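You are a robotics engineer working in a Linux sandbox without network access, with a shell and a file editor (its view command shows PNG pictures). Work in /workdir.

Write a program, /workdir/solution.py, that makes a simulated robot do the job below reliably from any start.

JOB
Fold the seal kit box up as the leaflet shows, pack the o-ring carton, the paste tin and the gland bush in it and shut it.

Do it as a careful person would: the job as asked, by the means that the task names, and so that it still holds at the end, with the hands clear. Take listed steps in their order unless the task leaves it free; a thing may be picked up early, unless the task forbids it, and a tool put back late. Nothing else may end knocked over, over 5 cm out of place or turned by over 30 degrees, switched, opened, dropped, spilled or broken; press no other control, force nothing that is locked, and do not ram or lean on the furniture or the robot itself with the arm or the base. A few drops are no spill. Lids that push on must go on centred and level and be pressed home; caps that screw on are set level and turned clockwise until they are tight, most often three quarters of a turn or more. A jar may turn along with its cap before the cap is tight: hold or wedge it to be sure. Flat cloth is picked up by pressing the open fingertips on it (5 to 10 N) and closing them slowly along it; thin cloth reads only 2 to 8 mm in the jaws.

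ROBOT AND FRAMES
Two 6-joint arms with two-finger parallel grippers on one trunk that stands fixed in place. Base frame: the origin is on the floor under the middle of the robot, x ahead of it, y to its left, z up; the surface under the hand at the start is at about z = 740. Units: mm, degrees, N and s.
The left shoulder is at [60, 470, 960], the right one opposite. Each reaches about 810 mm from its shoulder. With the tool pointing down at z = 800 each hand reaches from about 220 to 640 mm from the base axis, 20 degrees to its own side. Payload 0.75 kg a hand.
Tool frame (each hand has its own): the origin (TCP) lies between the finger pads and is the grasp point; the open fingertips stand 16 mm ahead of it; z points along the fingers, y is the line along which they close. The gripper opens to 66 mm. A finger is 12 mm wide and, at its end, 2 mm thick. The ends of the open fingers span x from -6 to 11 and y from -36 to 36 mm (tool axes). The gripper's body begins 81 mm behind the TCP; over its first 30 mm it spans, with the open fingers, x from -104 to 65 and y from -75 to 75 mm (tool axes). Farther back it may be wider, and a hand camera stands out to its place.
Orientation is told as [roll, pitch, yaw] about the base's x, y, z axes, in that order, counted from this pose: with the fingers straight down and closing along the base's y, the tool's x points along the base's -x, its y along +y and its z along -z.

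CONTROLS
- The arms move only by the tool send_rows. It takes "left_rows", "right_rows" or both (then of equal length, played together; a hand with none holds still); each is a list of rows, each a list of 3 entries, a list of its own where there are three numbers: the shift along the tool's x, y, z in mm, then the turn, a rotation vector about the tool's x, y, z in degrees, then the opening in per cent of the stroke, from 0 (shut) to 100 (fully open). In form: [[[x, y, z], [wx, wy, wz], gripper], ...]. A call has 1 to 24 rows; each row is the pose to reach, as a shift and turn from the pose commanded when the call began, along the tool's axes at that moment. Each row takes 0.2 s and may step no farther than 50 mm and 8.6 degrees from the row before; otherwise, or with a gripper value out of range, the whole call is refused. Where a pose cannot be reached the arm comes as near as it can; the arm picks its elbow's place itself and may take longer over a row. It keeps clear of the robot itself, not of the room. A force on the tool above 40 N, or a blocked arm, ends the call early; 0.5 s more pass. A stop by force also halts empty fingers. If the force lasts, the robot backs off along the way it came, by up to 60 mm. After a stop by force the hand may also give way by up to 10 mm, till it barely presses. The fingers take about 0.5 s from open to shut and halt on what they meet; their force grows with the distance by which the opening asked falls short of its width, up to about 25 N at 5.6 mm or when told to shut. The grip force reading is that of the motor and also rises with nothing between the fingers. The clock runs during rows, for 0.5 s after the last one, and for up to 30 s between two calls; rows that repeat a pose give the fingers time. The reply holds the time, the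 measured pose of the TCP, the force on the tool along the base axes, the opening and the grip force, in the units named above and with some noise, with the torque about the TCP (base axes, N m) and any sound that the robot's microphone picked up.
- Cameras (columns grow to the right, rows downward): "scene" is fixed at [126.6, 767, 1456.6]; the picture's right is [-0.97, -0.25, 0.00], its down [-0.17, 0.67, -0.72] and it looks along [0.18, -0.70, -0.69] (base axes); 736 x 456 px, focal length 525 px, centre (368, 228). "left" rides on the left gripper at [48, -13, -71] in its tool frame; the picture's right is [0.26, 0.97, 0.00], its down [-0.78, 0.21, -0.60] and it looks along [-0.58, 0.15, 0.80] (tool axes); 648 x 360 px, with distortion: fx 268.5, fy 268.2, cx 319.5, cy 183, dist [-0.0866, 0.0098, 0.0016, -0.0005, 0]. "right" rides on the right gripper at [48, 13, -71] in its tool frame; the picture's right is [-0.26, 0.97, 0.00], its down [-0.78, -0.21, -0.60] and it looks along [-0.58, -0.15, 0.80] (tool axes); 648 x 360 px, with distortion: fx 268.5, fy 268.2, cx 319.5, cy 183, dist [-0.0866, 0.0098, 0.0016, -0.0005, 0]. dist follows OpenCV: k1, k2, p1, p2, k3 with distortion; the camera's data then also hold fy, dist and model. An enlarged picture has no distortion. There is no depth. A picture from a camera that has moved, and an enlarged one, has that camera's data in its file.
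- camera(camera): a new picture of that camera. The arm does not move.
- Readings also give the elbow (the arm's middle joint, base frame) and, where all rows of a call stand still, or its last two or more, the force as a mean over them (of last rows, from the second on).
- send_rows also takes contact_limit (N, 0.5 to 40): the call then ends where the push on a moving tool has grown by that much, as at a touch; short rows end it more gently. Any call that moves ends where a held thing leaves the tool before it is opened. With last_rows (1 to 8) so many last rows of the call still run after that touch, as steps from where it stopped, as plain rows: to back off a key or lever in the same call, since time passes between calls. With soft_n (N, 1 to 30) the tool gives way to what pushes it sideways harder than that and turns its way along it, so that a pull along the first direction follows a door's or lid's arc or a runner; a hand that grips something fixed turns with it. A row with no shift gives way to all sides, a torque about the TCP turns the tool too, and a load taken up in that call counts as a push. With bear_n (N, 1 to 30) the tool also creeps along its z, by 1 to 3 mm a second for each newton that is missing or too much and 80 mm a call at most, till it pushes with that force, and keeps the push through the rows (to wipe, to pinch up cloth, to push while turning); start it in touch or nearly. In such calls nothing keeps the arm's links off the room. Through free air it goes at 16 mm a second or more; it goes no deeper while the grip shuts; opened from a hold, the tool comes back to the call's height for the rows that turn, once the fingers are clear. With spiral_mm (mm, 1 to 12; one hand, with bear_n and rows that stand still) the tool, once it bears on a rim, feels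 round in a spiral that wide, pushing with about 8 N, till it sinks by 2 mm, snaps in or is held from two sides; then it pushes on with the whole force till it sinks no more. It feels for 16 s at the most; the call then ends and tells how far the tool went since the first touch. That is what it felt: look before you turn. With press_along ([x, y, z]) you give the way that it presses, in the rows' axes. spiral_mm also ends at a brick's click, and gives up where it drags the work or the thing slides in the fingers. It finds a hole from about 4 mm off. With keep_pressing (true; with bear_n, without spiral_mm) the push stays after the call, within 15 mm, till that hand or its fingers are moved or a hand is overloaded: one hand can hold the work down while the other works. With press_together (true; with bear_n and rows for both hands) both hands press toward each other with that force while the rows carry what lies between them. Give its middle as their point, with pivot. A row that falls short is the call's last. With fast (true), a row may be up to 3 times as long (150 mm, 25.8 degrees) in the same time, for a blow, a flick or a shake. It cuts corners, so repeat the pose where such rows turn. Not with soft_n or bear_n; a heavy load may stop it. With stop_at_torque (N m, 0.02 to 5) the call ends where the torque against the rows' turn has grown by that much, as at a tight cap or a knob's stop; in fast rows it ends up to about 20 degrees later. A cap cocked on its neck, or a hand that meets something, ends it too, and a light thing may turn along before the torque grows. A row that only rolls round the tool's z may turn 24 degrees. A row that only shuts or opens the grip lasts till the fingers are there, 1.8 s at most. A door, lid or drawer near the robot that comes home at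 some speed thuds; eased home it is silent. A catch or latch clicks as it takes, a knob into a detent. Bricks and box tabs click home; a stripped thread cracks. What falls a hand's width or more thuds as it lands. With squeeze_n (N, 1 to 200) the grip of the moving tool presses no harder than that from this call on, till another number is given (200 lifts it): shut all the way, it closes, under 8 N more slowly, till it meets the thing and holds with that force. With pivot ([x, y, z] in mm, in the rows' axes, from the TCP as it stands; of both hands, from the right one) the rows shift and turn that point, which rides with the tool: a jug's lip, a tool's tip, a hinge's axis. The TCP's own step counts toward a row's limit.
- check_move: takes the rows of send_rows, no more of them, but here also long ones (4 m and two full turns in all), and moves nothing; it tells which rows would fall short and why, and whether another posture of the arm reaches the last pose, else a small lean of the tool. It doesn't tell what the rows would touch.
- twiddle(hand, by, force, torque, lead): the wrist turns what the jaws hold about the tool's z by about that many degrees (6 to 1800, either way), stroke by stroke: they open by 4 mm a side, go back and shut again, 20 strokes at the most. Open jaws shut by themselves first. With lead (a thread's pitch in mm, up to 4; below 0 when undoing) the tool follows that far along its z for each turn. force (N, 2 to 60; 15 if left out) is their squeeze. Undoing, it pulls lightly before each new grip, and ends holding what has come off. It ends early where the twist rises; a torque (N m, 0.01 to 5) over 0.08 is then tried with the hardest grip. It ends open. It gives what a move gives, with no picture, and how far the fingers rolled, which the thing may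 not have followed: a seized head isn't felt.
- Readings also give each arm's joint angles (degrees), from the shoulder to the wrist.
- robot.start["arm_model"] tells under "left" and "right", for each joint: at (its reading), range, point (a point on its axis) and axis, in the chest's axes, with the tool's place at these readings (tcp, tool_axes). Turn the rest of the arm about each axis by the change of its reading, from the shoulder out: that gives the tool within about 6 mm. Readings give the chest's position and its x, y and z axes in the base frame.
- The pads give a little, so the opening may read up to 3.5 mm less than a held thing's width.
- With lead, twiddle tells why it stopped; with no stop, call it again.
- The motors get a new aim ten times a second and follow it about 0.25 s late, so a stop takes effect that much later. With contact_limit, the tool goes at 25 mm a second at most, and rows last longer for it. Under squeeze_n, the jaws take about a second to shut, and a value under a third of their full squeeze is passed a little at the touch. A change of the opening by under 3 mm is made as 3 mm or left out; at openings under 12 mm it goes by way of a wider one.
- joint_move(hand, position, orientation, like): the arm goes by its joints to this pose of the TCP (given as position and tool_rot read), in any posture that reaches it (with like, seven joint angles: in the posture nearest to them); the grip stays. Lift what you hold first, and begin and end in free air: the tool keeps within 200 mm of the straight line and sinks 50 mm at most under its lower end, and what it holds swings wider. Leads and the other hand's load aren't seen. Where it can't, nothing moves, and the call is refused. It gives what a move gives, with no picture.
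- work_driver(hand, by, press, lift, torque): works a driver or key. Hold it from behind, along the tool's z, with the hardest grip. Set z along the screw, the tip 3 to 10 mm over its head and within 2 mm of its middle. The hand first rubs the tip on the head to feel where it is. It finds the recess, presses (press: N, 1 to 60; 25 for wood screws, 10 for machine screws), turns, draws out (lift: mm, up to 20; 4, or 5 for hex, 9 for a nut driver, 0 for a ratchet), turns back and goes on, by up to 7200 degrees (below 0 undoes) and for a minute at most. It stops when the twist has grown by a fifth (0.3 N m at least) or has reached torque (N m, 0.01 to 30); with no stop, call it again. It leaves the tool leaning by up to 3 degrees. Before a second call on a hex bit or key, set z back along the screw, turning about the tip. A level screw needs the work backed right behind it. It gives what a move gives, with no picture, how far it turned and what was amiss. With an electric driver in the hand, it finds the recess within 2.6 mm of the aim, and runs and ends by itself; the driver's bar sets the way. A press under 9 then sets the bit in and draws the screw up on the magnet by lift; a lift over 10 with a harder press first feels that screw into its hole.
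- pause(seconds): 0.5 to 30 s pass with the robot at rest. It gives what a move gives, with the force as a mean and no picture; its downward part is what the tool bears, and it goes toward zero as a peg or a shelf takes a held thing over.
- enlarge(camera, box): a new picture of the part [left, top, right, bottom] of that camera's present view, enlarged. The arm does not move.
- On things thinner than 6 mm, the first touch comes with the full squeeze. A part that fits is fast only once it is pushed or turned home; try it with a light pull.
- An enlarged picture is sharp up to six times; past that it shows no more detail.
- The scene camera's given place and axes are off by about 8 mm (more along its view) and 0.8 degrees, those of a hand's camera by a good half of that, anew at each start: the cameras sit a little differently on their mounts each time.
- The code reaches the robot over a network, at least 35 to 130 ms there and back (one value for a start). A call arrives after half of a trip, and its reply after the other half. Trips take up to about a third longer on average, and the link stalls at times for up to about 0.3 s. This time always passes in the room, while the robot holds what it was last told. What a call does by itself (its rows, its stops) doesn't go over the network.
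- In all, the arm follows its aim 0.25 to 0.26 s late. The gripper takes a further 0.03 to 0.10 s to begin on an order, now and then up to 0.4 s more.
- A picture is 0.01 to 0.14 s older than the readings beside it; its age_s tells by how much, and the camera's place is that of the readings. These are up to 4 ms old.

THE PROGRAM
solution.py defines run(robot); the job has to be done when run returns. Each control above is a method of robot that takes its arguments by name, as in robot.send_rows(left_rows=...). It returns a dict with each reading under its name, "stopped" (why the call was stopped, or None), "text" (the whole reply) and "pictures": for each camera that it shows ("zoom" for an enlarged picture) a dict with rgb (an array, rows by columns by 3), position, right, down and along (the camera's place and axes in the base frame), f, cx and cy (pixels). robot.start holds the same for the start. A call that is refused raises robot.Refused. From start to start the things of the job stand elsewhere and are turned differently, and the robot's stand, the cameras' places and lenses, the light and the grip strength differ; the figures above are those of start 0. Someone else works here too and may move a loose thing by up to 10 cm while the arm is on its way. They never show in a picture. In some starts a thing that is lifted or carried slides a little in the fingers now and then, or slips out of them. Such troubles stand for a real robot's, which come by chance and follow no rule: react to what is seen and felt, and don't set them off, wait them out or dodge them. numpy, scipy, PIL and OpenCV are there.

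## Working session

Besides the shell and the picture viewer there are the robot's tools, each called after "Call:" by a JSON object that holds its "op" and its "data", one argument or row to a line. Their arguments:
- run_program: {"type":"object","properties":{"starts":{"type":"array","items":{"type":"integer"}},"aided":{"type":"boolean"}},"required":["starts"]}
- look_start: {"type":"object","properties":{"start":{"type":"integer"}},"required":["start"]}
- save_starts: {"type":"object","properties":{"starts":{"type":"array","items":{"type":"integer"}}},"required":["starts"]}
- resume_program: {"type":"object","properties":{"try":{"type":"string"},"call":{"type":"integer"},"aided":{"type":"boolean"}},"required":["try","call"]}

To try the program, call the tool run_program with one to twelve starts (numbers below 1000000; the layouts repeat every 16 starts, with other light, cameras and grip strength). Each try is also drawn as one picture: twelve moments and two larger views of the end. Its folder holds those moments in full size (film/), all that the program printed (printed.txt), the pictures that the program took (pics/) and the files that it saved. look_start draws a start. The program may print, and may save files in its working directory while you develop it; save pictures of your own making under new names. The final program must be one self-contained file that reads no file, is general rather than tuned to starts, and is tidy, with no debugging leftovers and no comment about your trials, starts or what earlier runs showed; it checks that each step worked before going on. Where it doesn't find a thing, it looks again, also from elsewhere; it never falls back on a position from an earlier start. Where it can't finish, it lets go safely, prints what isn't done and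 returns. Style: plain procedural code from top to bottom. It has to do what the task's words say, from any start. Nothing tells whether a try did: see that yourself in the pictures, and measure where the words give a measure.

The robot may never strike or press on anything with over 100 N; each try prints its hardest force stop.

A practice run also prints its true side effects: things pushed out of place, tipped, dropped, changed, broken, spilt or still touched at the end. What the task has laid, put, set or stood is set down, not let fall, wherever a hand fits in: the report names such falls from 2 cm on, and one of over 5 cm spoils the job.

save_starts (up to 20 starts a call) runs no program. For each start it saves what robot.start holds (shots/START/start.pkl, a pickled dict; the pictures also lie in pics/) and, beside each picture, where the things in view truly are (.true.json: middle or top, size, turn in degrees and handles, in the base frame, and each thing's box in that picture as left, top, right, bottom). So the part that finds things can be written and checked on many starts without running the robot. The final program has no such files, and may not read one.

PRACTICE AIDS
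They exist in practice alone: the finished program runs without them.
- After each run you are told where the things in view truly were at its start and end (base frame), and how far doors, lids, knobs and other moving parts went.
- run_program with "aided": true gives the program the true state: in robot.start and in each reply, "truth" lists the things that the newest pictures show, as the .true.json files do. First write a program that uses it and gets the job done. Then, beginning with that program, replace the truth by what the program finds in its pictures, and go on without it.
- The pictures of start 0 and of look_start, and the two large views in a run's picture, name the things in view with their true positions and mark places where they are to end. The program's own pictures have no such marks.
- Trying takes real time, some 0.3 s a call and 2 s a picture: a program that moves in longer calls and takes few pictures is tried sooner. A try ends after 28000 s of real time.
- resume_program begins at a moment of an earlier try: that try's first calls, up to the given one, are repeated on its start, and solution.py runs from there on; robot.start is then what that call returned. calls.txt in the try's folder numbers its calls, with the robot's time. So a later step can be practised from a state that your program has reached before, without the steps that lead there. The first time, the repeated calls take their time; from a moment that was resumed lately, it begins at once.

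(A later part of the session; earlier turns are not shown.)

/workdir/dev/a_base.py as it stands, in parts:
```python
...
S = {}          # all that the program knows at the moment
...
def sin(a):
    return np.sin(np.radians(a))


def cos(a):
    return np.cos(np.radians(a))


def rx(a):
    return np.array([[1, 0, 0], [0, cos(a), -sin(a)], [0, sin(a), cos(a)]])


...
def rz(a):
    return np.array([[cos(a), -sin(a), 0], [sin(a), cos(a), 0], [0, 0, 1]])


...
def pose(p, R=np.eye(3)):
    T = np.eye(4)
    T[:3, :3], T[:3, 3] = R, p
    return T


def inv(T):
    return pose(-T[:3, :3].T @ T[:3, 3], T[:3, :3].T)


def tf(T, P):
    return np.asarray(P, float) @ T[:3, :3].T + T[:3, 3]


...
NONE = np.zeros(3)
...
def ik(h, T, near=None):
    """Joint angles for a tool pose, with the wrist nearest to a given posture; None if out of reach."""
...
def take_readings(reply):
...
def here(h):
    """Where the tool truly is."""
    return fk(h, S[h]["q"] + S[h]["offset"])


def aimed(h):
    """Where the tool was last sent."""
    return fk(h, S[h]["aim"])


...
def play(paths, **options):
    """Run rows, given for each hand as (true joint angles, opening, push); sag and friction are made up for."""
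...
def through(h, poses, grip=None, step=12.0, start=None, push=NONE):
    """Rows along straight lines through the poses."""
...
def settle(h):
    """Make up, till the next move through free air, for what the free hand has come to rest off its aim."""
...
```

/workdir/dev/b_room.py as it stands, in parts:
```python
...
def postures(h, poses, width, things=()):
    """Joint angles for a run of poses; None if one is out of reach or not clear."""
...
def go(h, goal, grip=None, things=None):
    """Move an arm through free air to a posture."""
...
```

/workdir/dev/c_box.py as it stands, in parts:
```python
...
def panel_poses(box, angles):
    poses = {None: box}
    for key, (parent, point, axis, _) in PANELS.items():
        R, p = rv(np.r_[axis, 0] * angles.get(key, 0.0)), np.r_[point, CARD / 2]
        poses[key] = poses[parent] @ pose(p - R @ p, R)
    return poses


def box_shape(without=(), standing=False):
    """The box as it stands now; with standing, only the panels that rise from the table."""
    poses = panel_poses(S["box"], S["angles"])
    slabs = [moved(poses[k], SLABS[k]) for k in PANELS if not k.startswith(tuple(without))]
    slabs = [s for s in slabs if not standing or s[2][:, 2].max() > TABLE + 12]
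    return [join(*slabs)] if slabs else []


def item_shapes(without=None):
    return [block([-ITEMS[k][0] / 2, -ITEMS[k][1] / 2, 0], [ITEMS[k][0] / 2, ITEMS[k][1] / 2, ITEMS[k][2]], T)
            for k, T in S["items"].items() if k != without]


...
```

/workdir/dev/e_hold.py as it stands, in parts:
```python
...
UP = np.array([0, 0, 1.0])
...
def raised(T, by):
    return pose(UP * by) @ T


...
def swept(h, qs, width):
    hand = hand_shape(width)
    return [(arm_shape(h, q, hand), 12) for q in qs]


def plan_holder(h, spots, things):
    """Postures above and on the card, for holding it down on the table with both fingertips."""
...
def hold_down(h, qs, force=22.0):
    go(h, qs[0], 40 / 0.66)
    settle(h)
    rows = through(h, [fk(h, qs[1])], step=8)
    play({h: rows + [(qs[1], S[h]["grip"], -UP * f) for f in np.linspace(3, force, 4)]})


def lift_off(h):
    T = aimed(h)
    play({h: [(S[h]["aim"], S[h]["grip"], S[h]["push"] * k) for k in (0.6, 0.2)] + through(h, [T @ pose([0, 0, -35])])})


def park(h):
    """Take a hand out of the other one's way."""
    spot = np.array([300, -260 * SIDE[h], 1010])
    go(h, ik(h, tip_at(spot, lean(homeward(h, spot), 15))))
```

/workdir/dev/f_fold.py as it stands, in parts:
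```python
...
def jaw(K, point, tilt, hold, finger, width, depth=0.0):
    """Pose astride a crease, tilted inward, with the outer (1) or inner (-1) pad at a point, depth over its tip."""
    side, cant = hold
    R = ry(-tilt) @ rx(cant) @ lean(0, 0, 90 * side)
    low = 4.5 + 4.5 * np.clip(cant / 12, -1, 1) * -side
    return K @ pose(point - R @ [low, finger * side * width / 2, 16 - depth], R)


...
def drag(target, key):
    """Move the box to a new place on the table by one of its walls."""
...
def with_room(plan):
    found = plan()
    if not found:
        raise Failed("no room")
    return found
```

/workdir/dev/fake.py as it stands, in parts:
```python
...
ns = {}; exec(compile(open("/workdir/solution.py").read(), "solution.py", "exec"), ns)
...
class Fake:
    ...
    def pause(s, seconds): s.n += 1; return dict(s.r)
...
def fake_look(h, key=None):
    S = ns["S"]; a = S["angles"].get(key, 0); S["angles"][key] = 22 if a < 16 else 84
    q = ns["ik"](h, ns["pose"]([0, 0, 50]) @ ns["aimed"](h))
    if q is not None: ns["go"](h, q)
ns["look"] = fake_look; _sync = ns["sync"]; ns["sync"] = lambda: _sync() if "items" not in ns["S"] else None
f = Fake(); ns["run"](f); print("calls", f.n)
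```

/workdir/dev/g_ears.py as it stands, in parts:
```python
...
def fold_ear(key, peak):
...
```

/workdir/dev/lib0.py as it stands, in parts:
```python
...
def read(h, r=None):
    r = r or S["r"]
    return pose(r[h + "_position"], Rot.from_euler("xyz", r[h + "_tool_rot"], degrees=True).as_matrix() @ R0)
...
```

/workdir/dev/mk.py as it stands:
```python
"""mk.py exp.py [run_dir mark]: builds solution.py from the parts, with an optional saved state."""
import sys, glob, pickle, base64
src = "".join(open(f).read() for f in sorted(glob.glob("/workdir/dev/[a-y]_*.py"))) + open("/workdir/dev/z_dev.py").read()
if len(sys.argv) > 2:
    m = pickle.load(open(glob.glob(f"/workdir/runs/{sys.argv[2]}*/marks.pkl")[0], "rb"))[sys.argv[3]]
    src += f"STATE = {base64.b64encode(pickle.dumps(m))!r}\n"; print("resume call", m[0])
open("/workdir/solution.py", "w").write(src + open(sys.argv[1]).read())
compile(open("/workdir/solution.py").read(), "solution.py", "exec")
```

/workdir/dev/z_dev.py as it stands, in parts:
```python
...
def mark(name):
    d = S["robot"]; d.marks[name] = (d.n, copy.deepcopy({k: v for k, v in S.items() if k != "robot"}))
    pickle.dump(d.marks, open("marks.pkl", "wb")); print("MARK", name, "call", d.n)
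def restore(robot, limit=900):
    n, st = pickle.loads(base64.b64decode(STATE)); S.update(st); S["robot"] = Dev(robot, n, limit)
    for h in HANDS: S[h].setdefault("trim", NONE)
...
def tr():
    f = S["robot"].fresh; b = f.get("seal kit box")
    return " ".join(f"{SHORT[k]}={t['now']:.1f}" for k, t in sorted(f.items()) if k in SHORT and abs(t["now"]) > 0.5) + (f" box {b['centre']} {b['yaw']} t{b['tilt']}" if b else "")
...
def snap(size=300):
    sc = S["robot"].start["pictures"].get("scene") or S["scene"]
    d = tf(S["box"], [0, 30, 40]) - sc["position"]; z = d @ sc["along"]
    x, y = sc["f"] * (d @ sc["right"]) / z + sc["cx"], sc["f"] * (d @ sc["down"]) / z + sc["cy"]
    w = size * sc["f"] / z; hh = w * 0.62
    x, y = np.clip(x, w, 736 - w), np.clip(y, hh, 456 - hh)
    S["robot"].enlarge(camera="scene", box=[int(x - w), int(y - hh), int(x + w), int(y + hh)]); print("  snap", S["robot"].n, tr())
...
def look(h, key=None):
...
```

```bash
cd /workdir; for n in 10 11 12 13; do echo "== x$n"; cat dev/x$n.py | cut -c1-220; done; for r in 021 022 023 024 025; do echo "== $r"; tail -n 14 runs/${r}_start12/printed.txt | cut -c1-170; done
```

```text
== x10
def run(robot):
    dev_begin(robot, 12); B = S["box"][:3, :3]; h = "left"; v = 30
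    w = 55.0; g = w / 0.66
    R = lean(0, 3.5, 90); inn = lambda w: (4.5, -w / 2, 16)
    p = np.array([85.5, v, 5.3])
    def sh(t):
        T = inv(S["box"]) @ here(h); w = S[h]["width"] / 2; a = S["robot"].truth.get("right side", {"now": 0})["now"]; o = tf(T, [4.5, w, 16]) - [86.5, 0, 3.8]
        print(S["robot"].n, t, "outer in flap", (ry(a) @ o).round(2).tolist(), "inner", tf(T, [4.5, -w, 16]), "w", 2 * w, "g", S["robot"].last.get("left_gripper_force"), "F", B.T @ S[h]["force"], tr())
    def row(t, grip, f, w, dz=0):
        T = at(p + [0, 0, dz], lean(0, 3.5 - t, 90), inn(w)); F = np.array([0, 0, -f])
        return (ik(h, T, S[h]["aim"]), grip, np.r_[F, np.cross(T[:3, :3] @ [0, -w / 2, 0], F) / 1000])
    play({h: swing(h, [ik(h, at(p + [0, 0, 60], R, inn(w)))], g)})
    play({h: through(h, [at(p + [0, 0, 8], R, inn(w))])}); settle(h, 0.8); sh("over")
    play({h: [row(0, g, 0, w, 4), row(0, g, 2, w)]}); sh("down")
    S["robot"].camera(camera=h); mark("down")
    P = 18
    play({h: [row(0, g, 8, w), row(0, g, P, w)]}); sh("press")
    play({h: [row(0, 0, P, 52)] * 5}, squeeze_n=12); sh("squeeze")
    for t0 in range(0, 54, 9):
        play({h: [row(t, 0, P, S[h]["width"]) for t in (t0 + 3, t0 + 6, t0 + 9)]}); sh(t0 + 9); t = t0 + 9
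        if S[h]["width"] < 40: break
    S["robot"].camera(camera=h); snap()
    play({h: [row(t, 100, 6, w) for w in (55, 60, 66, 66)]}); sh("open"); mark("open")
== x11
def run(robot):
    restore(robot, 400); B = S["box"][:3, :3]; h = "left"; v = 30
    w = 55.0; g = w / 0.66
    inn = lambda w: (4.5, -w / 2, 16)
    p = np.array([87.5, v + 1, 5.3])
    def sh(t):
        T = inv(S["box"]) @ here(h); w = S[h]["width"] / 2; a = S["robot"].truth.get("right side", {"now": 0})["now"]; o = tf(T, [4.5, w, 16]) - [86.5, 0, 3.8]
        print(S["robot"].n, t, "outer in flap", (ry(a) @ o).round(1).tolist(), "inner", tf(T, [4.5, -w, 16]), "w", 2 * w, "g", S["robot"].last.get("left_gripper_force"), "F", B.T @ S[h]["force"], tr())
    def row(t, grip, f, w, dz=0):
        T = at(p + [0, 0, dz], lean(0, 3.5 - t, 90), inn(w)); F = np.array([0, 0, -f])
        return (ik(h, T, S[h]["aim"]), grip, np.r_[F, np.cross(T[:3, :3] @ [0, -w / 2, 0], F) / 1000])
    P = 20
    play({h: [row(0, g, 8, w), row(0, g, P, w)]}); sh("press")
    play({h: [row(0, 0, P, 52)] * 5}, squeeze_n=15); sh("squeeze")
    play({h: [row(t, 0, P, 51) for t in range(3, 31, 3)]}); sh(30)
    play({h: [row(t, 0, P, 50) for t in (27, 24, 21, 18)]}); sh(18)
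    play({h: [row(18, g, 8, w) for w in (52, 55, 55)]}); sh("open")
    play({h: [row(t, g, 8, 55) for t in (12, 6, 3)]}); sh("back"); mark("set")
    play({h: [row(3, g, P, 55)] + [row(3, 0, P, 50)] * 5}, squeeze_n=15); sh("squeeze")
    for t0 in range(3, 48, 9):
        play({h: [row(t, 0, P, S[h]["width"]) for t in (t0 + 3, t0 + 6, t0 + 9)]}); sh(t0 + 9); t = t0 + 9
        if S[h]["width"] < 30: break
    play({h: [row(t, 0, P, S[h]["width"]) for t in (t - 4, t - 8, t - 12)]}); sh(t - 12)
    play({h: [row(t - 12, g, 8, w) for w in (52, 55, 55)]}); sh("open")
    play({h: [row(t, g, 8, 55) for t in (30, 24, 18, 12, 6, 3)]}); sh("back"); mark("half")
    for w in (45, 38, 30, 22, 15, 8):
        play({h: [row(3.5, (w - 3) / 0.66, 12, w)] * 2}, squeeze_n=200); sh(w)
    play({h: [row(3.5, 0, 6, 3)] * 3}); sh("shut"); S["robot"].camera(camera=h); snap(); mark("up")
    for t in (10, 17, 24, 31):
        play({h: [row(t, 0, 6, 3)]}); sh(t)
    play({h: [row(t, 0, 3, 3) for t in (25, 19, 13)]}); sh(13)
    play({h: [row(13, 50, 0, 3, 5)] * 3}); sh("open")
    take_readings(S["robot"].pause(seconds=20)); sh("wait"); mark("done")
== x12
def run(robot):
    dev_begin(robot, 12); h = "left"; v = 30; L = 52.0
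    K = S["box"] @ pose([86.5, v, 0])
    ang = lambda: S["robot"].truth.get("right side", {"now": 0})["now"]
    def sh(t):
        T = inv(K) @ here(h); w = S[h]["width"] / 2
        print(S["robot"].n, t, "in", tf(T, [4.5, -w, 16]), "out", tf(T, [4.5, w, 16]), "w", 2 * w, "g", S["robot"].last.get("left_gripper_force"), "F", K[:3, :3].T @ S[h]["force"], tr())
    def T_(d, t, w, z=5.3):
        R = lean(0, -t, 90); return K @ pose(np.array([-d, 0, z]) - R @ [4.5, -w / 2, 16], R)
    def row(d, t, w, grip, f, z=5.3):
        T = T_(d, t, w, z); F = np.array([0, 0, -f])
        return (ik(h, T, S[h]["aim"]), grip, np.r_[F, np.cross(T[:3, :3] @ [0, -w / 2, 0], F) / 1000])
    def width(d, a0, t):
        ze = max(L * sin(a0) - 1.5, 0); b = np.array([-ze * sin(t) - d, ze * cos(t) + 1.5]); e = np.array([cos(t), sin(t)])
        return -b @ e + np.sqrt(max((b @ e) ** 2 - b @ b + L * L, 0))
    play({h: swing(h, [ik(h, T_(4, -3.5, 62, 65))], 62 / .66)})
    P = 19
    for k, (d, t0, t1) in enumerate([(4, -3.5, 22), (9, -3, 22), (14, -3, 22)]):
        a0 = ang(); w0 = min(66, width(d, a0, 0) + 4); g = w0 / .66
        play({h: through(h, [T_(d, t0, w0, 13)], g)}); settle(h, 0.8); sh("over")
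        play({h: [row(d, t0, w0, g, 0, 9), row(d, t0, w0, g, 2), row(d, t0, w0, g, 8), row(d, t0, w0, g, P)]}); sh("press")
        if k == 0: S["robot"].camera(camera=h)
        play({h: [row(d, t0, width(d, a0, 0), 0, P)] * 5}, squeeze_n=12); sh("squeeze")
        dw = S[h]["width"] - width(d, a0, 0)
        for ts in np.linspace(t0, t1, 10)[1:].reshape(3, 3):
            play({h: [row(d, t, width(d, a0, t - t0) + dw, 0, P) for t in ts]}); sh(f"t={ts[-1]:.0f} pw={width(d, a0, ts[-1] - t0) + dw:.1f}")
        w = S[h]["width"]
        play({h: [row(d, t1 - 4, w, 0, P), row(d, t1 - 9, w, 0, P), row(d, t1 - 14, w, 100, 12), row(d, t1 - 16, w + 2, 100, 5), row(d, t1 - 18, 64, 100, 0, 8), row(d, t1 - 20, 66, 100, 0, 12)]}); sh("open"); mark(f"c{k}
    S["robot"].camera(camera=h); snap()
== x13
def run(robot):
    restore(robot); h = "left"; v = 55; L = 52.0
    S["robot"].camera(camera=h); S["fixtures"] = []; S["angles"] = {"far": 14.5}
    S["box"] = pose([296, 58, 740], rz(-3.2)); K = S["box"] @ pose([86.5, v, 1.5])
    A = lambda: S["robot"].fresh.get("right side", {"now": 14.5})["now"]
    def sh(t):
        T = inv(K) @ here(h); w = S[h]["width"] / 2
        print(S["robot"].n, t, "out", tf(T, [4.5, -w, 16]), "F", K[:3, :3].T @ S[h]["force"], tr())
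    def T_(a, phi, under=11.0, r=L - 1):
        R = rx(-12) @ lean(0, phi - a, -90); p = ry(-a) @ [r, 0, -1.5]
        return K @ pose(p - R @ [4.5, -33, 16 - under], R)
    ph = lambda a: 38 + (a - 15) * 0.6
    tip = (4.5, 0, 17)
    play({h: through(h, [pose([0, 0, 50]) @ aimed(h)], 100)})
    go(h, ik(h, pose([12, 0, 40]) @ T_(15, 38)), things=[])
    lefts = [(arm_shape(h, ik(h, T_(a, ph(a))), hand_shape(66)), 10) for a in (15, 60, 90, 115)]
    qs = pick("right", [[at([50, -45, z], lean(b, t, r), tip) for z in (30, 4)] for t in (30, 38, 45) for b in (-90, -110, -70) for r in (0, 90, -90, 180)], 0, lefts)
    print(qs)
    go("right", qs[0], 0); T = fk("right", qs[1])
    play({"right": through("right", [pose([0, 0, 6]) @ T])}); settle("right")
    play({"right": [(qs[1], 0, np.array([0, 0, -f])) for f in (3, 10, 18, 25, 25)]}); show("right", "hold", tip)
    a0 = A()
    play({h: through(h, [pose([12, 0, 0]) @ T_(a0, 38)])}); settle(h); sh("beside")
    play({h: through(h, [T_(a0, 38)], push=[-3, 0, 0])}); sh("touch"); mark("touch")
    now = a0
    for peak in (45, 60, 75, 90, 105, 120):
        play({h: [r for a in np.arange(now + 5, peak + 1, 5) for r in through(h, [T_(a, ph(a))], step=600, push=ry(-a) @ [0, 0, 4])[-1:]]}); sh(f"peak {peak}"); now = peak
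        if A() < peak - 25: break
        for back in (15, 30, 45):
            now = max(15, peak - back)
            play({h: through(h, [T_(a, ph(a)) for a in (now + 7, now)], step=6)}); sh(f"  back {back}")
            if A() > now + 8 or now == 15: break
    mark("end"); S["robot"].camera(camera=h); snap()
== 021
#8 press l at [74.  31.4  5.2] err [ 0.5  0.6 -0.2] F [ 5.1 -2.7 30. ] w 65.0 |  box [312.0, 55.0, 741.0] -3.0 t0
#9 squeeze l at [74.2 31.4  5.3] err [ 0.7  0.6 -0.2] F [-1.9  3.4 27.6] w 63.2 |  box [312.0, 55.0, 741.0] -3.0 t0
14.6
#10 16 l at [69.2 31.8  3.4] err [-4.3  1.1 -2.1] F [ 0.4  0.4 18.7] w 46.5 | far=2.8 box [311.0, 55.0, 741.0] -3.0 t0
#11 pause l at [57.8 30.3 -1.5] err [-15.6  -0.4  -6.9] F [-5.3  1.4 19.9] w 0.0 | far=2.8 box [322.0, 52.0, 741.0] -3.0 t0
#12 pause l at [58.1 30.3 -1.5] err [-15.4  -0.5  -7. ] F [-4.6  1.9 19.5] w 0.0 | far=2.8 box [322.0, 52.0, 741.0] -3.0 t0
#13 pause l at [58.2 30.2 -1.5] err [-15.3  -0.6  -7. ] F [-5.6  1.2 19.6] w 0.0 | far=2.8 box [322.0, 52.0, 741.0] -3.0 t0
#14 18 l at [58.5 30.3 -2.4] err [-15.   -0.4  -7.9] F [-2.7 -1.5 18.1] w 0.0 | far=2.8 box [322.0, 52.0, 741.0] -3.0 t0
       15.8 [  20.2   -1.4 -178. ]
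#15 open l at [77.5 32.3  5.6] err [4.  1.5 0.1] F [1.2 1.7 3.4] w 65.7 | far=2.8 box [312.0, 55.0, 741.0] -3.0 t0
== 022
12 a 14.4 outer in flap [52.17, 31.75, -2.01] inner [75.6 31.9  5.2] w 62.7 g 9.8 F [ 7.2 -5.1 15.5]
14 a 16.9 outer in flap [52.1, 31.93, -1.73] inner [75.5 32.   5.3] w 62.5 g 9.7 F [ 7.1 -5.2 15.5]
16 a 19.2 outer in flap [52.28, 32.11, -1.89] inner [75.7 32.2  5.4] w 62.3 g 9.9 F [ 6.7 -5.2 16.2]
pause a 19.2 outer in flap [52.1, 32.26, -1.79] inner [75.8 32.2  5.4] w 62.1 g 9.7 F [ 5.  -2.  15.5]
17 a 20.2 outer in flap [52.11, 32.22, -1.81] inner [75.7 32.2  5.4] w 62.1 g 10.0 F [ 5.3 -3.5 16.8]
18 a 21.4 outer in flap [51.7, 32.28, -1.66] inner [75.3 32.3  5.3] w 62.0 g 9.6 F [ 5.3 -5.6 16.6]
19 a 22.7 outer in flap [51.69, 32.32, -1.65] inner [75.3 32.3  5.4] w 61.9 g 9.3 F [ 4.9 -3.3 18.4]
20 a 23.9 outer in flap [51.69, 32.17, -1.6] inner [75.2 32.1  5.4] w 61.8 g 9.9 F [ 3.9 -2.4 16.6]
pause a 23.9 outer in flap [51.59, 32.27, -1.56] inner [75.1 32.2  5.4] w 61.8 g 10.2 F [ 4.1 -3.  15.8]
21 a 25.0 outer in flap [51.56, 32.22, -1.6] inner [75.2 32.1  5.5] w 61.6 g 9.3 F [ 5.8 -3.7 16.2]
22 a 26.0 outer in flap [51.43, 32.22, -1.59] inner [75.2 32.2  5.4] w 61.4 g 9.5 F [ 6.2 -5.2 16.4]
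24 a 25.8 outer in flap [50.84, 32.71, 0.25] inner [79.1 32.6  6.1] w 56.7 g 5.4 F [ 5.8 -2.7 11.5]
26 a 10.1 outer in flap [24.45, 32.57, 9.07] inner [79.9 32.7  5.5] w 31.3 g 0.1 F [-0.9 -0.4 14.3]
#31 open l at [73.2 33.5  5.7] err [-0.2  2.8  0.2] F [0.7 1.3 2.7] w 65.9 | far=10.1 box [307.0, 56.0, 741.0] -3.0 t0
== 023
5 over outer in flap [53.34, 31.44, 3.69] inner [84.9 31.4 10.9] w 55.0 g 0.0 F [ 4.9 -4.8 -0.1]  box [312.0, 55.0, 741.0] -3.0 t0
6 down outer in flap [53.87, 31.99, -1.55] inner [85.8 31.8  5.4] w 54.7 g 0.1 F [-0.9 -0.2  8.6]  box [312.0, 55.0, 741.0] -3.0 t0
MARK down call 7
8 press outer in flap [54.05, 32.08, -1.49] inner [86.3 32.   5.1] w 54.3 g 0.0 F [-6.4  3.9 23.7]  box [312.0, 55.0, 741.0] -3.0 t0
9 squeeze outer in flap [52.34, 32.18, -1.42] inner [87.  32.   5.2] w 51.9 g 9.6 F [ 3.6 -2.  17.1]  box [312.0, 55.0, 741.0] -3.0 t0
10 9 outer in flap [52.13, 32.31, -1.49] inner [86.9 32.2  5.4] w 51.6 g 9.4 F [ 6.1 -4.  14.8] far=9.0 box [312.0, 55.0, 741.0] -3.0 t0
11 18 outer in flap [51.87, 32.6, -1.86] inner [86.8 32.4  5.4] w 51.2 g 10.3 F [ 4.8 -3.1 14.5] far=18.3 box [312.0, 55.0, 741.0] -3.0 t0
12 27 outer in flap [51.91, 33.02, -1.65] inner [89.  32.4  5.8] w 48.8 g 9.2 F [ 7.1 -5.  14.2] far=26.1 box [312.0, 55.0, 741.0] -3.0 t0
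13 36 outer in flap [51.49, 33.39, -1.37] inner [89.1 32.5  5.9] w 48.2 g 9.8 F [ 6.5 -5.1 13. ] far=34.4 box [312.0, 55.0, 741.0] -3.0 t0
14 45 outer in flap [19.32, 33.29, 9.05] inner [91.  33.4  5.8] w 16.6 g 0.0 F [-0.8 -1.4 15.6] far=11.6 box [313.0, 55.0, 741.0] -3.0 t0
  snap 16 far=11.6 box [314.0, 55.0, 741.0] -3.0 t0
17 open outer in flap [58.87, 34.14, 34.13] inner [88.5 33.8  5.7] w 65.3 g 0.0 F [-0.6  1.6  3.1] far=11.6 box [312.0, 56.0, 741.0] -3.0 t0
MARK open call 17
== 024
23 22 outer in flap [27.4, 35.5, 1.6] inner [95.3 35.2  5.1] w 18.6 g 0.0 F [ 9.8 -6.4  7.9]  box [309.0, 56.0, 741.0] -3.0 t0
24 15 outer in flap [19.3, 36.5, 1.4] inner [94.7 36.3  5.1] w 11.1 g 0.1 F [10.  -6.2  7. ]  box [309.0, 57.0, 741.0] -3.0 t0
25 8 outer in flap [14.2, 36.3, 1.7] inner [95.  36.2  5.4] w 5.7 g 0.1 F [10.1 -5.5  8.3]  box [309.0, 57.0, 741.0] -3.0 t0
26 shut outer in flap [8.6, 36.1, 1.4] inner [95.1 36.1  5.2] w 0.0 g 25.6 F [ 8.9 -4.8  2.3]  box [309.0, 57.0, 741.0] -3.0 t0
  snap 28  box [309.0, 57.0, 741.0] -3.0 t0
MARK up call 28
29 10 outer in flap [7.5, 36.4, 1.2] inner [94.  36.4  5. ] w 0.0 g 25.7 F [ 7.  -4.3  3.1]  box [308.0, 57.0, 741.0] -3.0 t0
30 17 outer in flap [7.1, 36.3, 1.4] inner [93.6 36.3  5.2] w 0.0 g 25.6 F [ 6.9 -4.4  4.7]  box [308.0, 57.0, 741.0] -3.0 t0
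31 24 outer in flap [6.8, 36.3, 1.6] inner [93.3 36.3  5.4] w 0.0 g 25.8 F [ 6.3 -4.8  4.1]  box [308.0, 57.0, 741.0] -3.0 t0
32 31 outer in flap [6.1, 36.3, 1.4] inner [92.6 36.3  5.2] w 0.0 g 25.9 F [ 6.  -3.9  3.2]  box [308.0, 57.0, 741.0] -3.0 t0
33 13 outer in flap [1.3, 31.9, 1.2] inner [87.8 31.9  5. ] w 0.0 g 25.2 F [-6.4  5.8  7.7]  box [305.0, 57.0, 741.0] -3.0 t0
34 open outer in flap [22.1, 34.6, 7.1] inner [76.1 34.3  5.4] w 33.0 g 0.2 F [ 2.9 -1.3 -4. ]  box [299.0, 56.0, 742.0] -2.0 t0
35 wait outer in flap [22.1, 32.3, 11.3] inner [76.1 32.   9.5] w 33.0 g 0.0 F [ 2.4 -2.3 -2.2]  box [299.0, 56.0, 742.0] -2.0 t0
MARK done call 35
== 025
19 t=5 pw=53.5 in [-10.2   0.4   5.2] out [43.1  0.2 10.3] w 53.6 g 9.3 F [ 4.7 -3.9 17.8] far=15.8 box [305.0, 57.0, 741.0] -3.0 t0
20 t=14 pw=52.8 in [-10.1   0.6   5.6] out [41.4  0.4 18.2] w 53.0 g 9.9 F [ 4.2 -4.  16.9] far=24.9 box [305.0, 57.0, 741.0] -3.0 t0
21 t=22 pw=52.0 in [-5.3  0.8  5.8] out [39.   0.9 24.2] w 48.0 g 8.4 F [ 6.5 -3.6 11.8] far=32.2 box [305.0, 57.0, 741.0] -3.0 t0
22 open in [-9.2  1.  11.4] out [56.6  0.8 14. ] w 65.9 g 0.0 F [-7.4  6.9  1. ] far=11.7 box [300.0, 59.0, 742.0] -3.0 t0
MARK c1 call 22
26 over in [-12.9   1.5  12.2] out [53.   1.5  9. ] w 65.9 g 0.0 F [ 3.1 -2.8  0.6] far=11.7 box [300.0, 59.0, 742.0] -3.0 t0
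27 press in [-12.7   3.2   5.4] out [52.3  3.4  2.4] w 65.0 g 0.1 F [-3.6  3.4 26.3] far=11.7 box [300.0, 59.0, 741.0] -3.0 t0
28 squeeze in [-8.5  3.   5.3] out [46.4  3.2  2.6] w 54.9 g 4.3 F [ 1.   0.6 27.4] far=11.7 box [304.0, 58.0, 741.0] -3.0 t0
29 t=5 pw=54.1 in [-8.4  3.3  5.2] out [41.5  3.4 10.3] w 50.1 g 9.6 F [ 6.  -3.3 16.8] far=21.5 box [304.0, 58.0, 741.0] -3.0 t0
30 t=14 pw=52.9 in [-8.6  3.4  5.6] out [39.6  3.7 17.5] w 49.7 g 9.5 F [ 5.8 -3.7 15.6] far=30.1 box [304.0, 58.0, 741.0] -3.0 t0
31 t=22 pw=51.4 in [-6.7  3.6  5.8] out [36.8  4.3 23.3] w 46.9 g 9.7 F [ 7.2 -3.8 13.8] far=37.5 box [304.0, 58.0, 741.0] -2.0 t0
32 open in [-14.8  -0.7  10.7] out [50.9 -0.6 12.9] w 65.8 g 0.1 F [-6.5  6.4  2.2] far=14.5 box [296.0, 58.0, 742.0] -3.0 t0
MARK c2 call 32
  snap 34 far=14.5 box [296.0, 58.0, 742.0] -3.0 t0
```

```bash
cd /workdir; cat > dev/h_front.py <<'E'


# ---------------------------------------------------------------- the front wall

STRIP = ("front", "top", "inner")
INSIDE_SPOTS = [(0, 20), (-30, 30), (30, 30), (0, 45), (-30, 50)]


def strip_angles():
    return np.array([S["angles"].get(k, 0.0) for k in STRIP])


def on_strip(angles, u, radius, out=0.0):
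    """In the box's frame: a point off the inner wall's outer face, at a distance from its crease."""
    return tf(panel_poses(np.eye(4), dict(zip(STRIP, angles)))["inner"], [u, -139.4 - radius, -out])


def across(point, tilt, hold, finger, width):
    """Pose astride the front wall, tilted outward, with the outer (1) or inner (-1) fingertip at a point of the box."""
    return jaw(S["box"] @ pose(NONE, rz(-90)), rz(90) @ point, -tilt, hold, finger, width)


def plan_strip(poses, width, tilts, spots):
    """The right hand's way of doing a run of poses, and the left hand's hold on the floor meanwhile."""
    things = [(s, 2) for s in box_shape(STRIP, True)] + [(s, 3) for s in item_shapes()]
    for cant in (0, 14, -14, 26, -26):
        for tilt in tilts:
            for u in spots:
                for side in (1, -1):
                    qs = postures("right", poses(u, tilt, (side, cant)), width, things)
                    holder = qs and plan_holder("left", INSIDE_SPOTS, swept("right", qs, width))
                    if holder:
                        return u, tilt, (side, cant), holder
    return None


def start_front():
    """One fingertip, pushed against the end of the front strip, takes it up a little way by friction."""
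    start = strip_angles()

    def at(u, tilt, hold, rise, back=0.0, up=0.0):
        bent = start + [rise, 0.12 * rise, 0.12 * rise]
        return across(on_strip(bent, u, 50.2 + back, -2.5) + UP * up, tilt, hold, 1, 66)

    def poses(*way):
        return [at(*way, 0, 6, 35), at(*way, 0, 6), at(*way, 0), at(*way, 32)]
    *way, holder = with_room(lambda: plan_strip(poses, 66, (25, 15, 35), (0, -16, 16, -73, 73)))
    h, toward = "right", S["box"][:3, :3]

    def row(rise, push):
        return ik(h, at(*way, rise)), 100, toward @ rx(-rise) @ [0, push, rise / 16 - 3 * (rise == 0)]

    hold_down("left", holder, 27)
    go(h, ik(h, at(*way, 0, 6, 35)), 100)
    play({h: through(h, [at(*way, 0, 6, 9)], step=8)})
    settle(h)
    play({h: through(h, [at(*way, 0, 6)], step=4, push=-2 * UP) + [row(0, f) for f in (0, 2, 4, 6, 6)]})
    print("touch", tr(), tf(inv(S["box"]) @ here(h), [4.5, way[2][0] * 33, 16]), S[h]["force"])
    play({h: [row(a, 6) for a in np.linspace(0, 32, 17)[1:]]})
    print("lifted", tr())
    take_readings(S["robot"].pause(seconds=10))
    play({h: [row(a, f) for a, f in ((28, 5), (24, 4), (20, 2))] + through(h, [at(*way, 20, 10), at(*way, 20, 10, 30)], start=row(20, 0)[0])})
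    lift_off("left")


def raise_front():
    """With a finger under its end, swing the front strip up against the sides."""
    start = strip_angles()

    def at(u, tilt, hold, share, out=0.0):
        bent = start + (np.array([93, 16, 16]) - start) * [min(1.0, share * 1.15), share, share]
        edge, slope = on_strip(bent, u, 51.2, out), max(bent.sum(), 90 - tilt)
        under = min(20.0, (on_strip(start, u, 51.2)[2] - 4) / sin(max(start.sum(), 90 - tilt)))
        return across(edge + under * np.array([0, cos(slope), -sin(slope)]), tilt, hold, 1, 66)

    def before(*way):
        return pose(-12 * S["box"][:3, 1]) @ at(*way, 0)

    def poses(*way):
        return [raised(before(*way), 35), before(*way)] + [at(*way, s) for s in (0, 0.3, 0.6, 1)]
    *way, holder = with_room(lambda: plan_strip(poses, 66, (40, 48, 30), (0, -25, 25, -50, 50)))
    h = "right"
    hold_down("left", holder, 27)
    go(h, ik(h, raised(before(*way), 35)), 100)
    settle(h)
    play({h: through(h, [before(*way)] + [at(*way, s) for s in np.linspace(0, 1, 17)])})
    print("raised", tr())
    take_readings(S["robot"].pause(seconds=15))
    play({h: through(h, [at(*way, s) for s in np.linspace(1, 0.5, 7)] + [at(*way, 0.5, 10), at(*way, 0.5, 10) @ pose([0, 0, -35])])})
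    lift_off("left")


def roll_front():
    """The inner finger rolls the inner wall over the ears while the outer one backs the front wall; then they clamp it home."""
    start, wide = strip_angles(), 42.0

    def over(u, tilt, hold, share, out=0.0):
        knots = np.array([start, [92, *np.maximum(start[1:], 14)], [92, 50, 42]])
        bent = [np.interp(share, [0, 0.4, 1], k) for k in knots.T]
        return across(on_strip(bent, u, 31, out + np.interp(share, [0, 0.5, 1], [13, 8, 1.5])), tilt, hold, -1, wide)

    def down(u, tilt, hold, share):
        width = np.interp(share, [0, 0.35, 0.8, 1], [wide, 36, 20, 13])
        return across(np.array([u, -83.5, 46 - 31 * min(1, share * 1.15)]), tilt * max(0, 1 - share * 1.4), hold, 1, width), width

    def poses(*way):
        return [raised(over(*way, 0, 12), 30)] + [over(*way, s) for s in (0, 0.4, 0.7, 1)] + [down(*way, s)[0] for s in (0.3, 0.6, 1)]
    things = box_shape
    *way, holder = with_room(lambda: plan_strip(poses, wide, (20,), (0,)))
    h = "right"
    hold_down("left", holder, 27)
    go(h, ik(h, raised(over(*way, 0, 12), 30)), wide / 0.66)
    settle(h)
    for part in ([over(*way, 0, 12)] + [over(*way, s) for s in np.linspace(0, 0.4, 6)], [over(*way, s) for s in np.linspace(0.4, 0.7, 5)], [over(*way, s) for s in np.linspace(0.7, 1, 5)]):
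        play({h: through(h, part, step=8)})
        print("over", tr(), S[h]["force"])
    snap(200); mark("over")
    for shares in np.linspace(0, 1, 17)[1:].reshape(4, 4):
        play({h: [(ik(h, T), max(0, w - 2) / 0.66, NONE) for T, w in (down(*way, s) for s in shares)]})
        print("down", tr(), S[h]["force"], S[h]["width"])
    play({h: [(S[h]["aim"], 0, NONE)] * 5}, squeeze_n=200)
    print("clamp", tr(), S[h]["force"], S[h]["width"]); mark("clamp")
    T = aimed(h)
    play({h: [(S[h]["aim"], 50, NONE)] * 4 + through(h, [T @ pose([0, 0, -60])], 50)})
    lift_off("left")
E
cat > dev/x23.py <<'E'
def run(robot):
    restore(robot, 1500)
    drag(pose([360, 215, 740], rz(5)), "near"); mark("placed")
    for k in ("far back ear", "near back ear", "far front ear", "near front ear"):
        look(fold_ear(k, 146), k)
    mark("ears"); snap()
    drag(pose([365, 105, 740], rz(0)), "far"); mark("placed2")
    park("left"); park("right")
    start_front(); look("right", "inner"); mark("started")
    raise_front(); look("right", "inner"); mark("raised"); snap()
    roll_front(); look("right", "inner"); mark("rolled"); snap()
E
python3 - <<'E'
s = open('/workdir/dev/fake.py').read()
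s = s.replace('''    S = ns["S"]; a = S["angles"].get(key, 0); S["angles"][key] = 22 if a < 16 else 84''', '''    S = ns["S"]; a = S["angles"].get(key, 0)
    if key == "inner": S["angles"].update([dict(front=16, top=1, inner=1), dict(front=55, top=9, inner=9), dict(front=90, top=90, inner=90)][(a > 0) + (a > 5)])
    elif key in ("far", "near"): S["angles"][key] = 22 if a < 16 else max(a, 80)
    elif key == "back": S["angles"][key] = 54
    elif key: S["angles"][key] = 87''')
open('/workdir/dev/fake.py', 'w').write(s)
E
python3 dev/mk.py dev/x23.py 036 near; time timeout 100 python3 dev/fake.py 12 | tail -22
```

```text
resume call 66
far pinch: width 2.0 depth 14  box [312.0, 55.0, 741.0] -3.0 t0
MARK placed2 call 135
touch  box [312.0, 55.0, 741.0] -3.0 t0 [   0.  -189.6    3.3] [-1.1 -0.3 -0.3]
lifted  box [312.0, 55.0, 741.0] -3.0 t0
MARK started call 147
raised  box [312.0, 55.0, 741.0] -3.0 t0
MARK raised call 157
  snap 158  box [312.0, 55.0, 741.0] -3.0 t0
over  box [312.0, 55.0, 741.0] -3.0 t0 [-1.1 -0.3 -0.3]
over  box [312.0, 55.0, 741.0] -3.0 t0 [-1.1 -0.3 -0.3]
over  box [312.0, 55.0, 741.0] -3.0 t0 [-1.1 -0.3 -0.3]
  snap 166  box [312.0, 55.0, 741.0] -3.0 t0
MARK over call 166
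down  box [312.0, 55.0, 741.0] -3.0 t0 [-1.1 -0.3 -0.3] 35.714285714285715
down  box [312.0, 55.0, 741.0] -3.0 t0 [-1.1 -0.3 -0.3] 28.666666666666668
down  box [312.0, 55.0, 741.0] -3.0 t0 [-1.1 -0.3 -0.3] 19.77777777777778
down  box [312.0, 55.0, 741.0] -3.0 t0 [-1.1 -0.3 -0.3] 10.999999999999998
clamp  box [312.0, 55.0, 741.0] -3.0 t0 [-1.1 -0.3 -0.3] 2.0
MARK clamp call 171
MARK rolled call 174
  snap 175  box [312.0, 55.0, 741.0] -3.0 t0
calls 109
real	0m3.106s
user	0m3.184s
sys	0m0.056s
```

```bash
cd /workdir; wc -l dev/*.py solution.py; cat dev/x23.py
```

```text
   266 dev/a_base.py
   126 dev/b_room.py
    64 dev/c_box.py
    12 dev/e1.py
    28 dev/e2.py
    14 dev/e3.py
    57 dev/e_hold.py
   160 dev/f_fold.py
    39 dev/fake.py
    58 dev/g_ears.py
   125 dev/h_front.py
    58 dev/kin.py
    57 dev/lib0.py
     8 dev/mk.py
    13 dev/plot.py
    81 dev/vis.py
    27 dev/x1.py
    23 dev/x10.py
    33 dev/x11.py
    29 dev/x12.py
    33 dev/x13.py
    10 dev/x14.py
    26 dev/x15.py
    28 dev/x16.py
    38 dev/x17.py
     7 dev/x18.py
    22 dev/x19.py
    25 dev/x2.py
    13 dev/x20.py
     6 dev/x21.py
     9 dev/x22.py
    11 dev/x23.py
    26 dev/x3.py
    13 dev/x4.py
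     6 dev/x5.py
    27 dev/x6.py
    29 dev/x7.py
    20 dev/x8.py
    19 dev/x9.py
    92 dev/z_dev.py
   960 solution.py
  2698 total
def run(robot):
    restore(robot, 1500)
    drag(pose([360, 215, 740], rz(5)), "near"); mark("placed")
    for k in ("far back ear", "near back ear", "far front ear", "near front ear"):
        look(fold_ear(k, 146), k)
    mark("ears"); snap()
    drag(pose([365, 105, 740], rz(0)), "far"); mark("placed2")
    park("left"); park("right")
    start_front(); look("right", "inner"); mark("started")
    raise_front(); look("right", "inner"); mark("raised"); snap()
    roll_front(); look("right", "inner"); mark("rolled"); snap()
```

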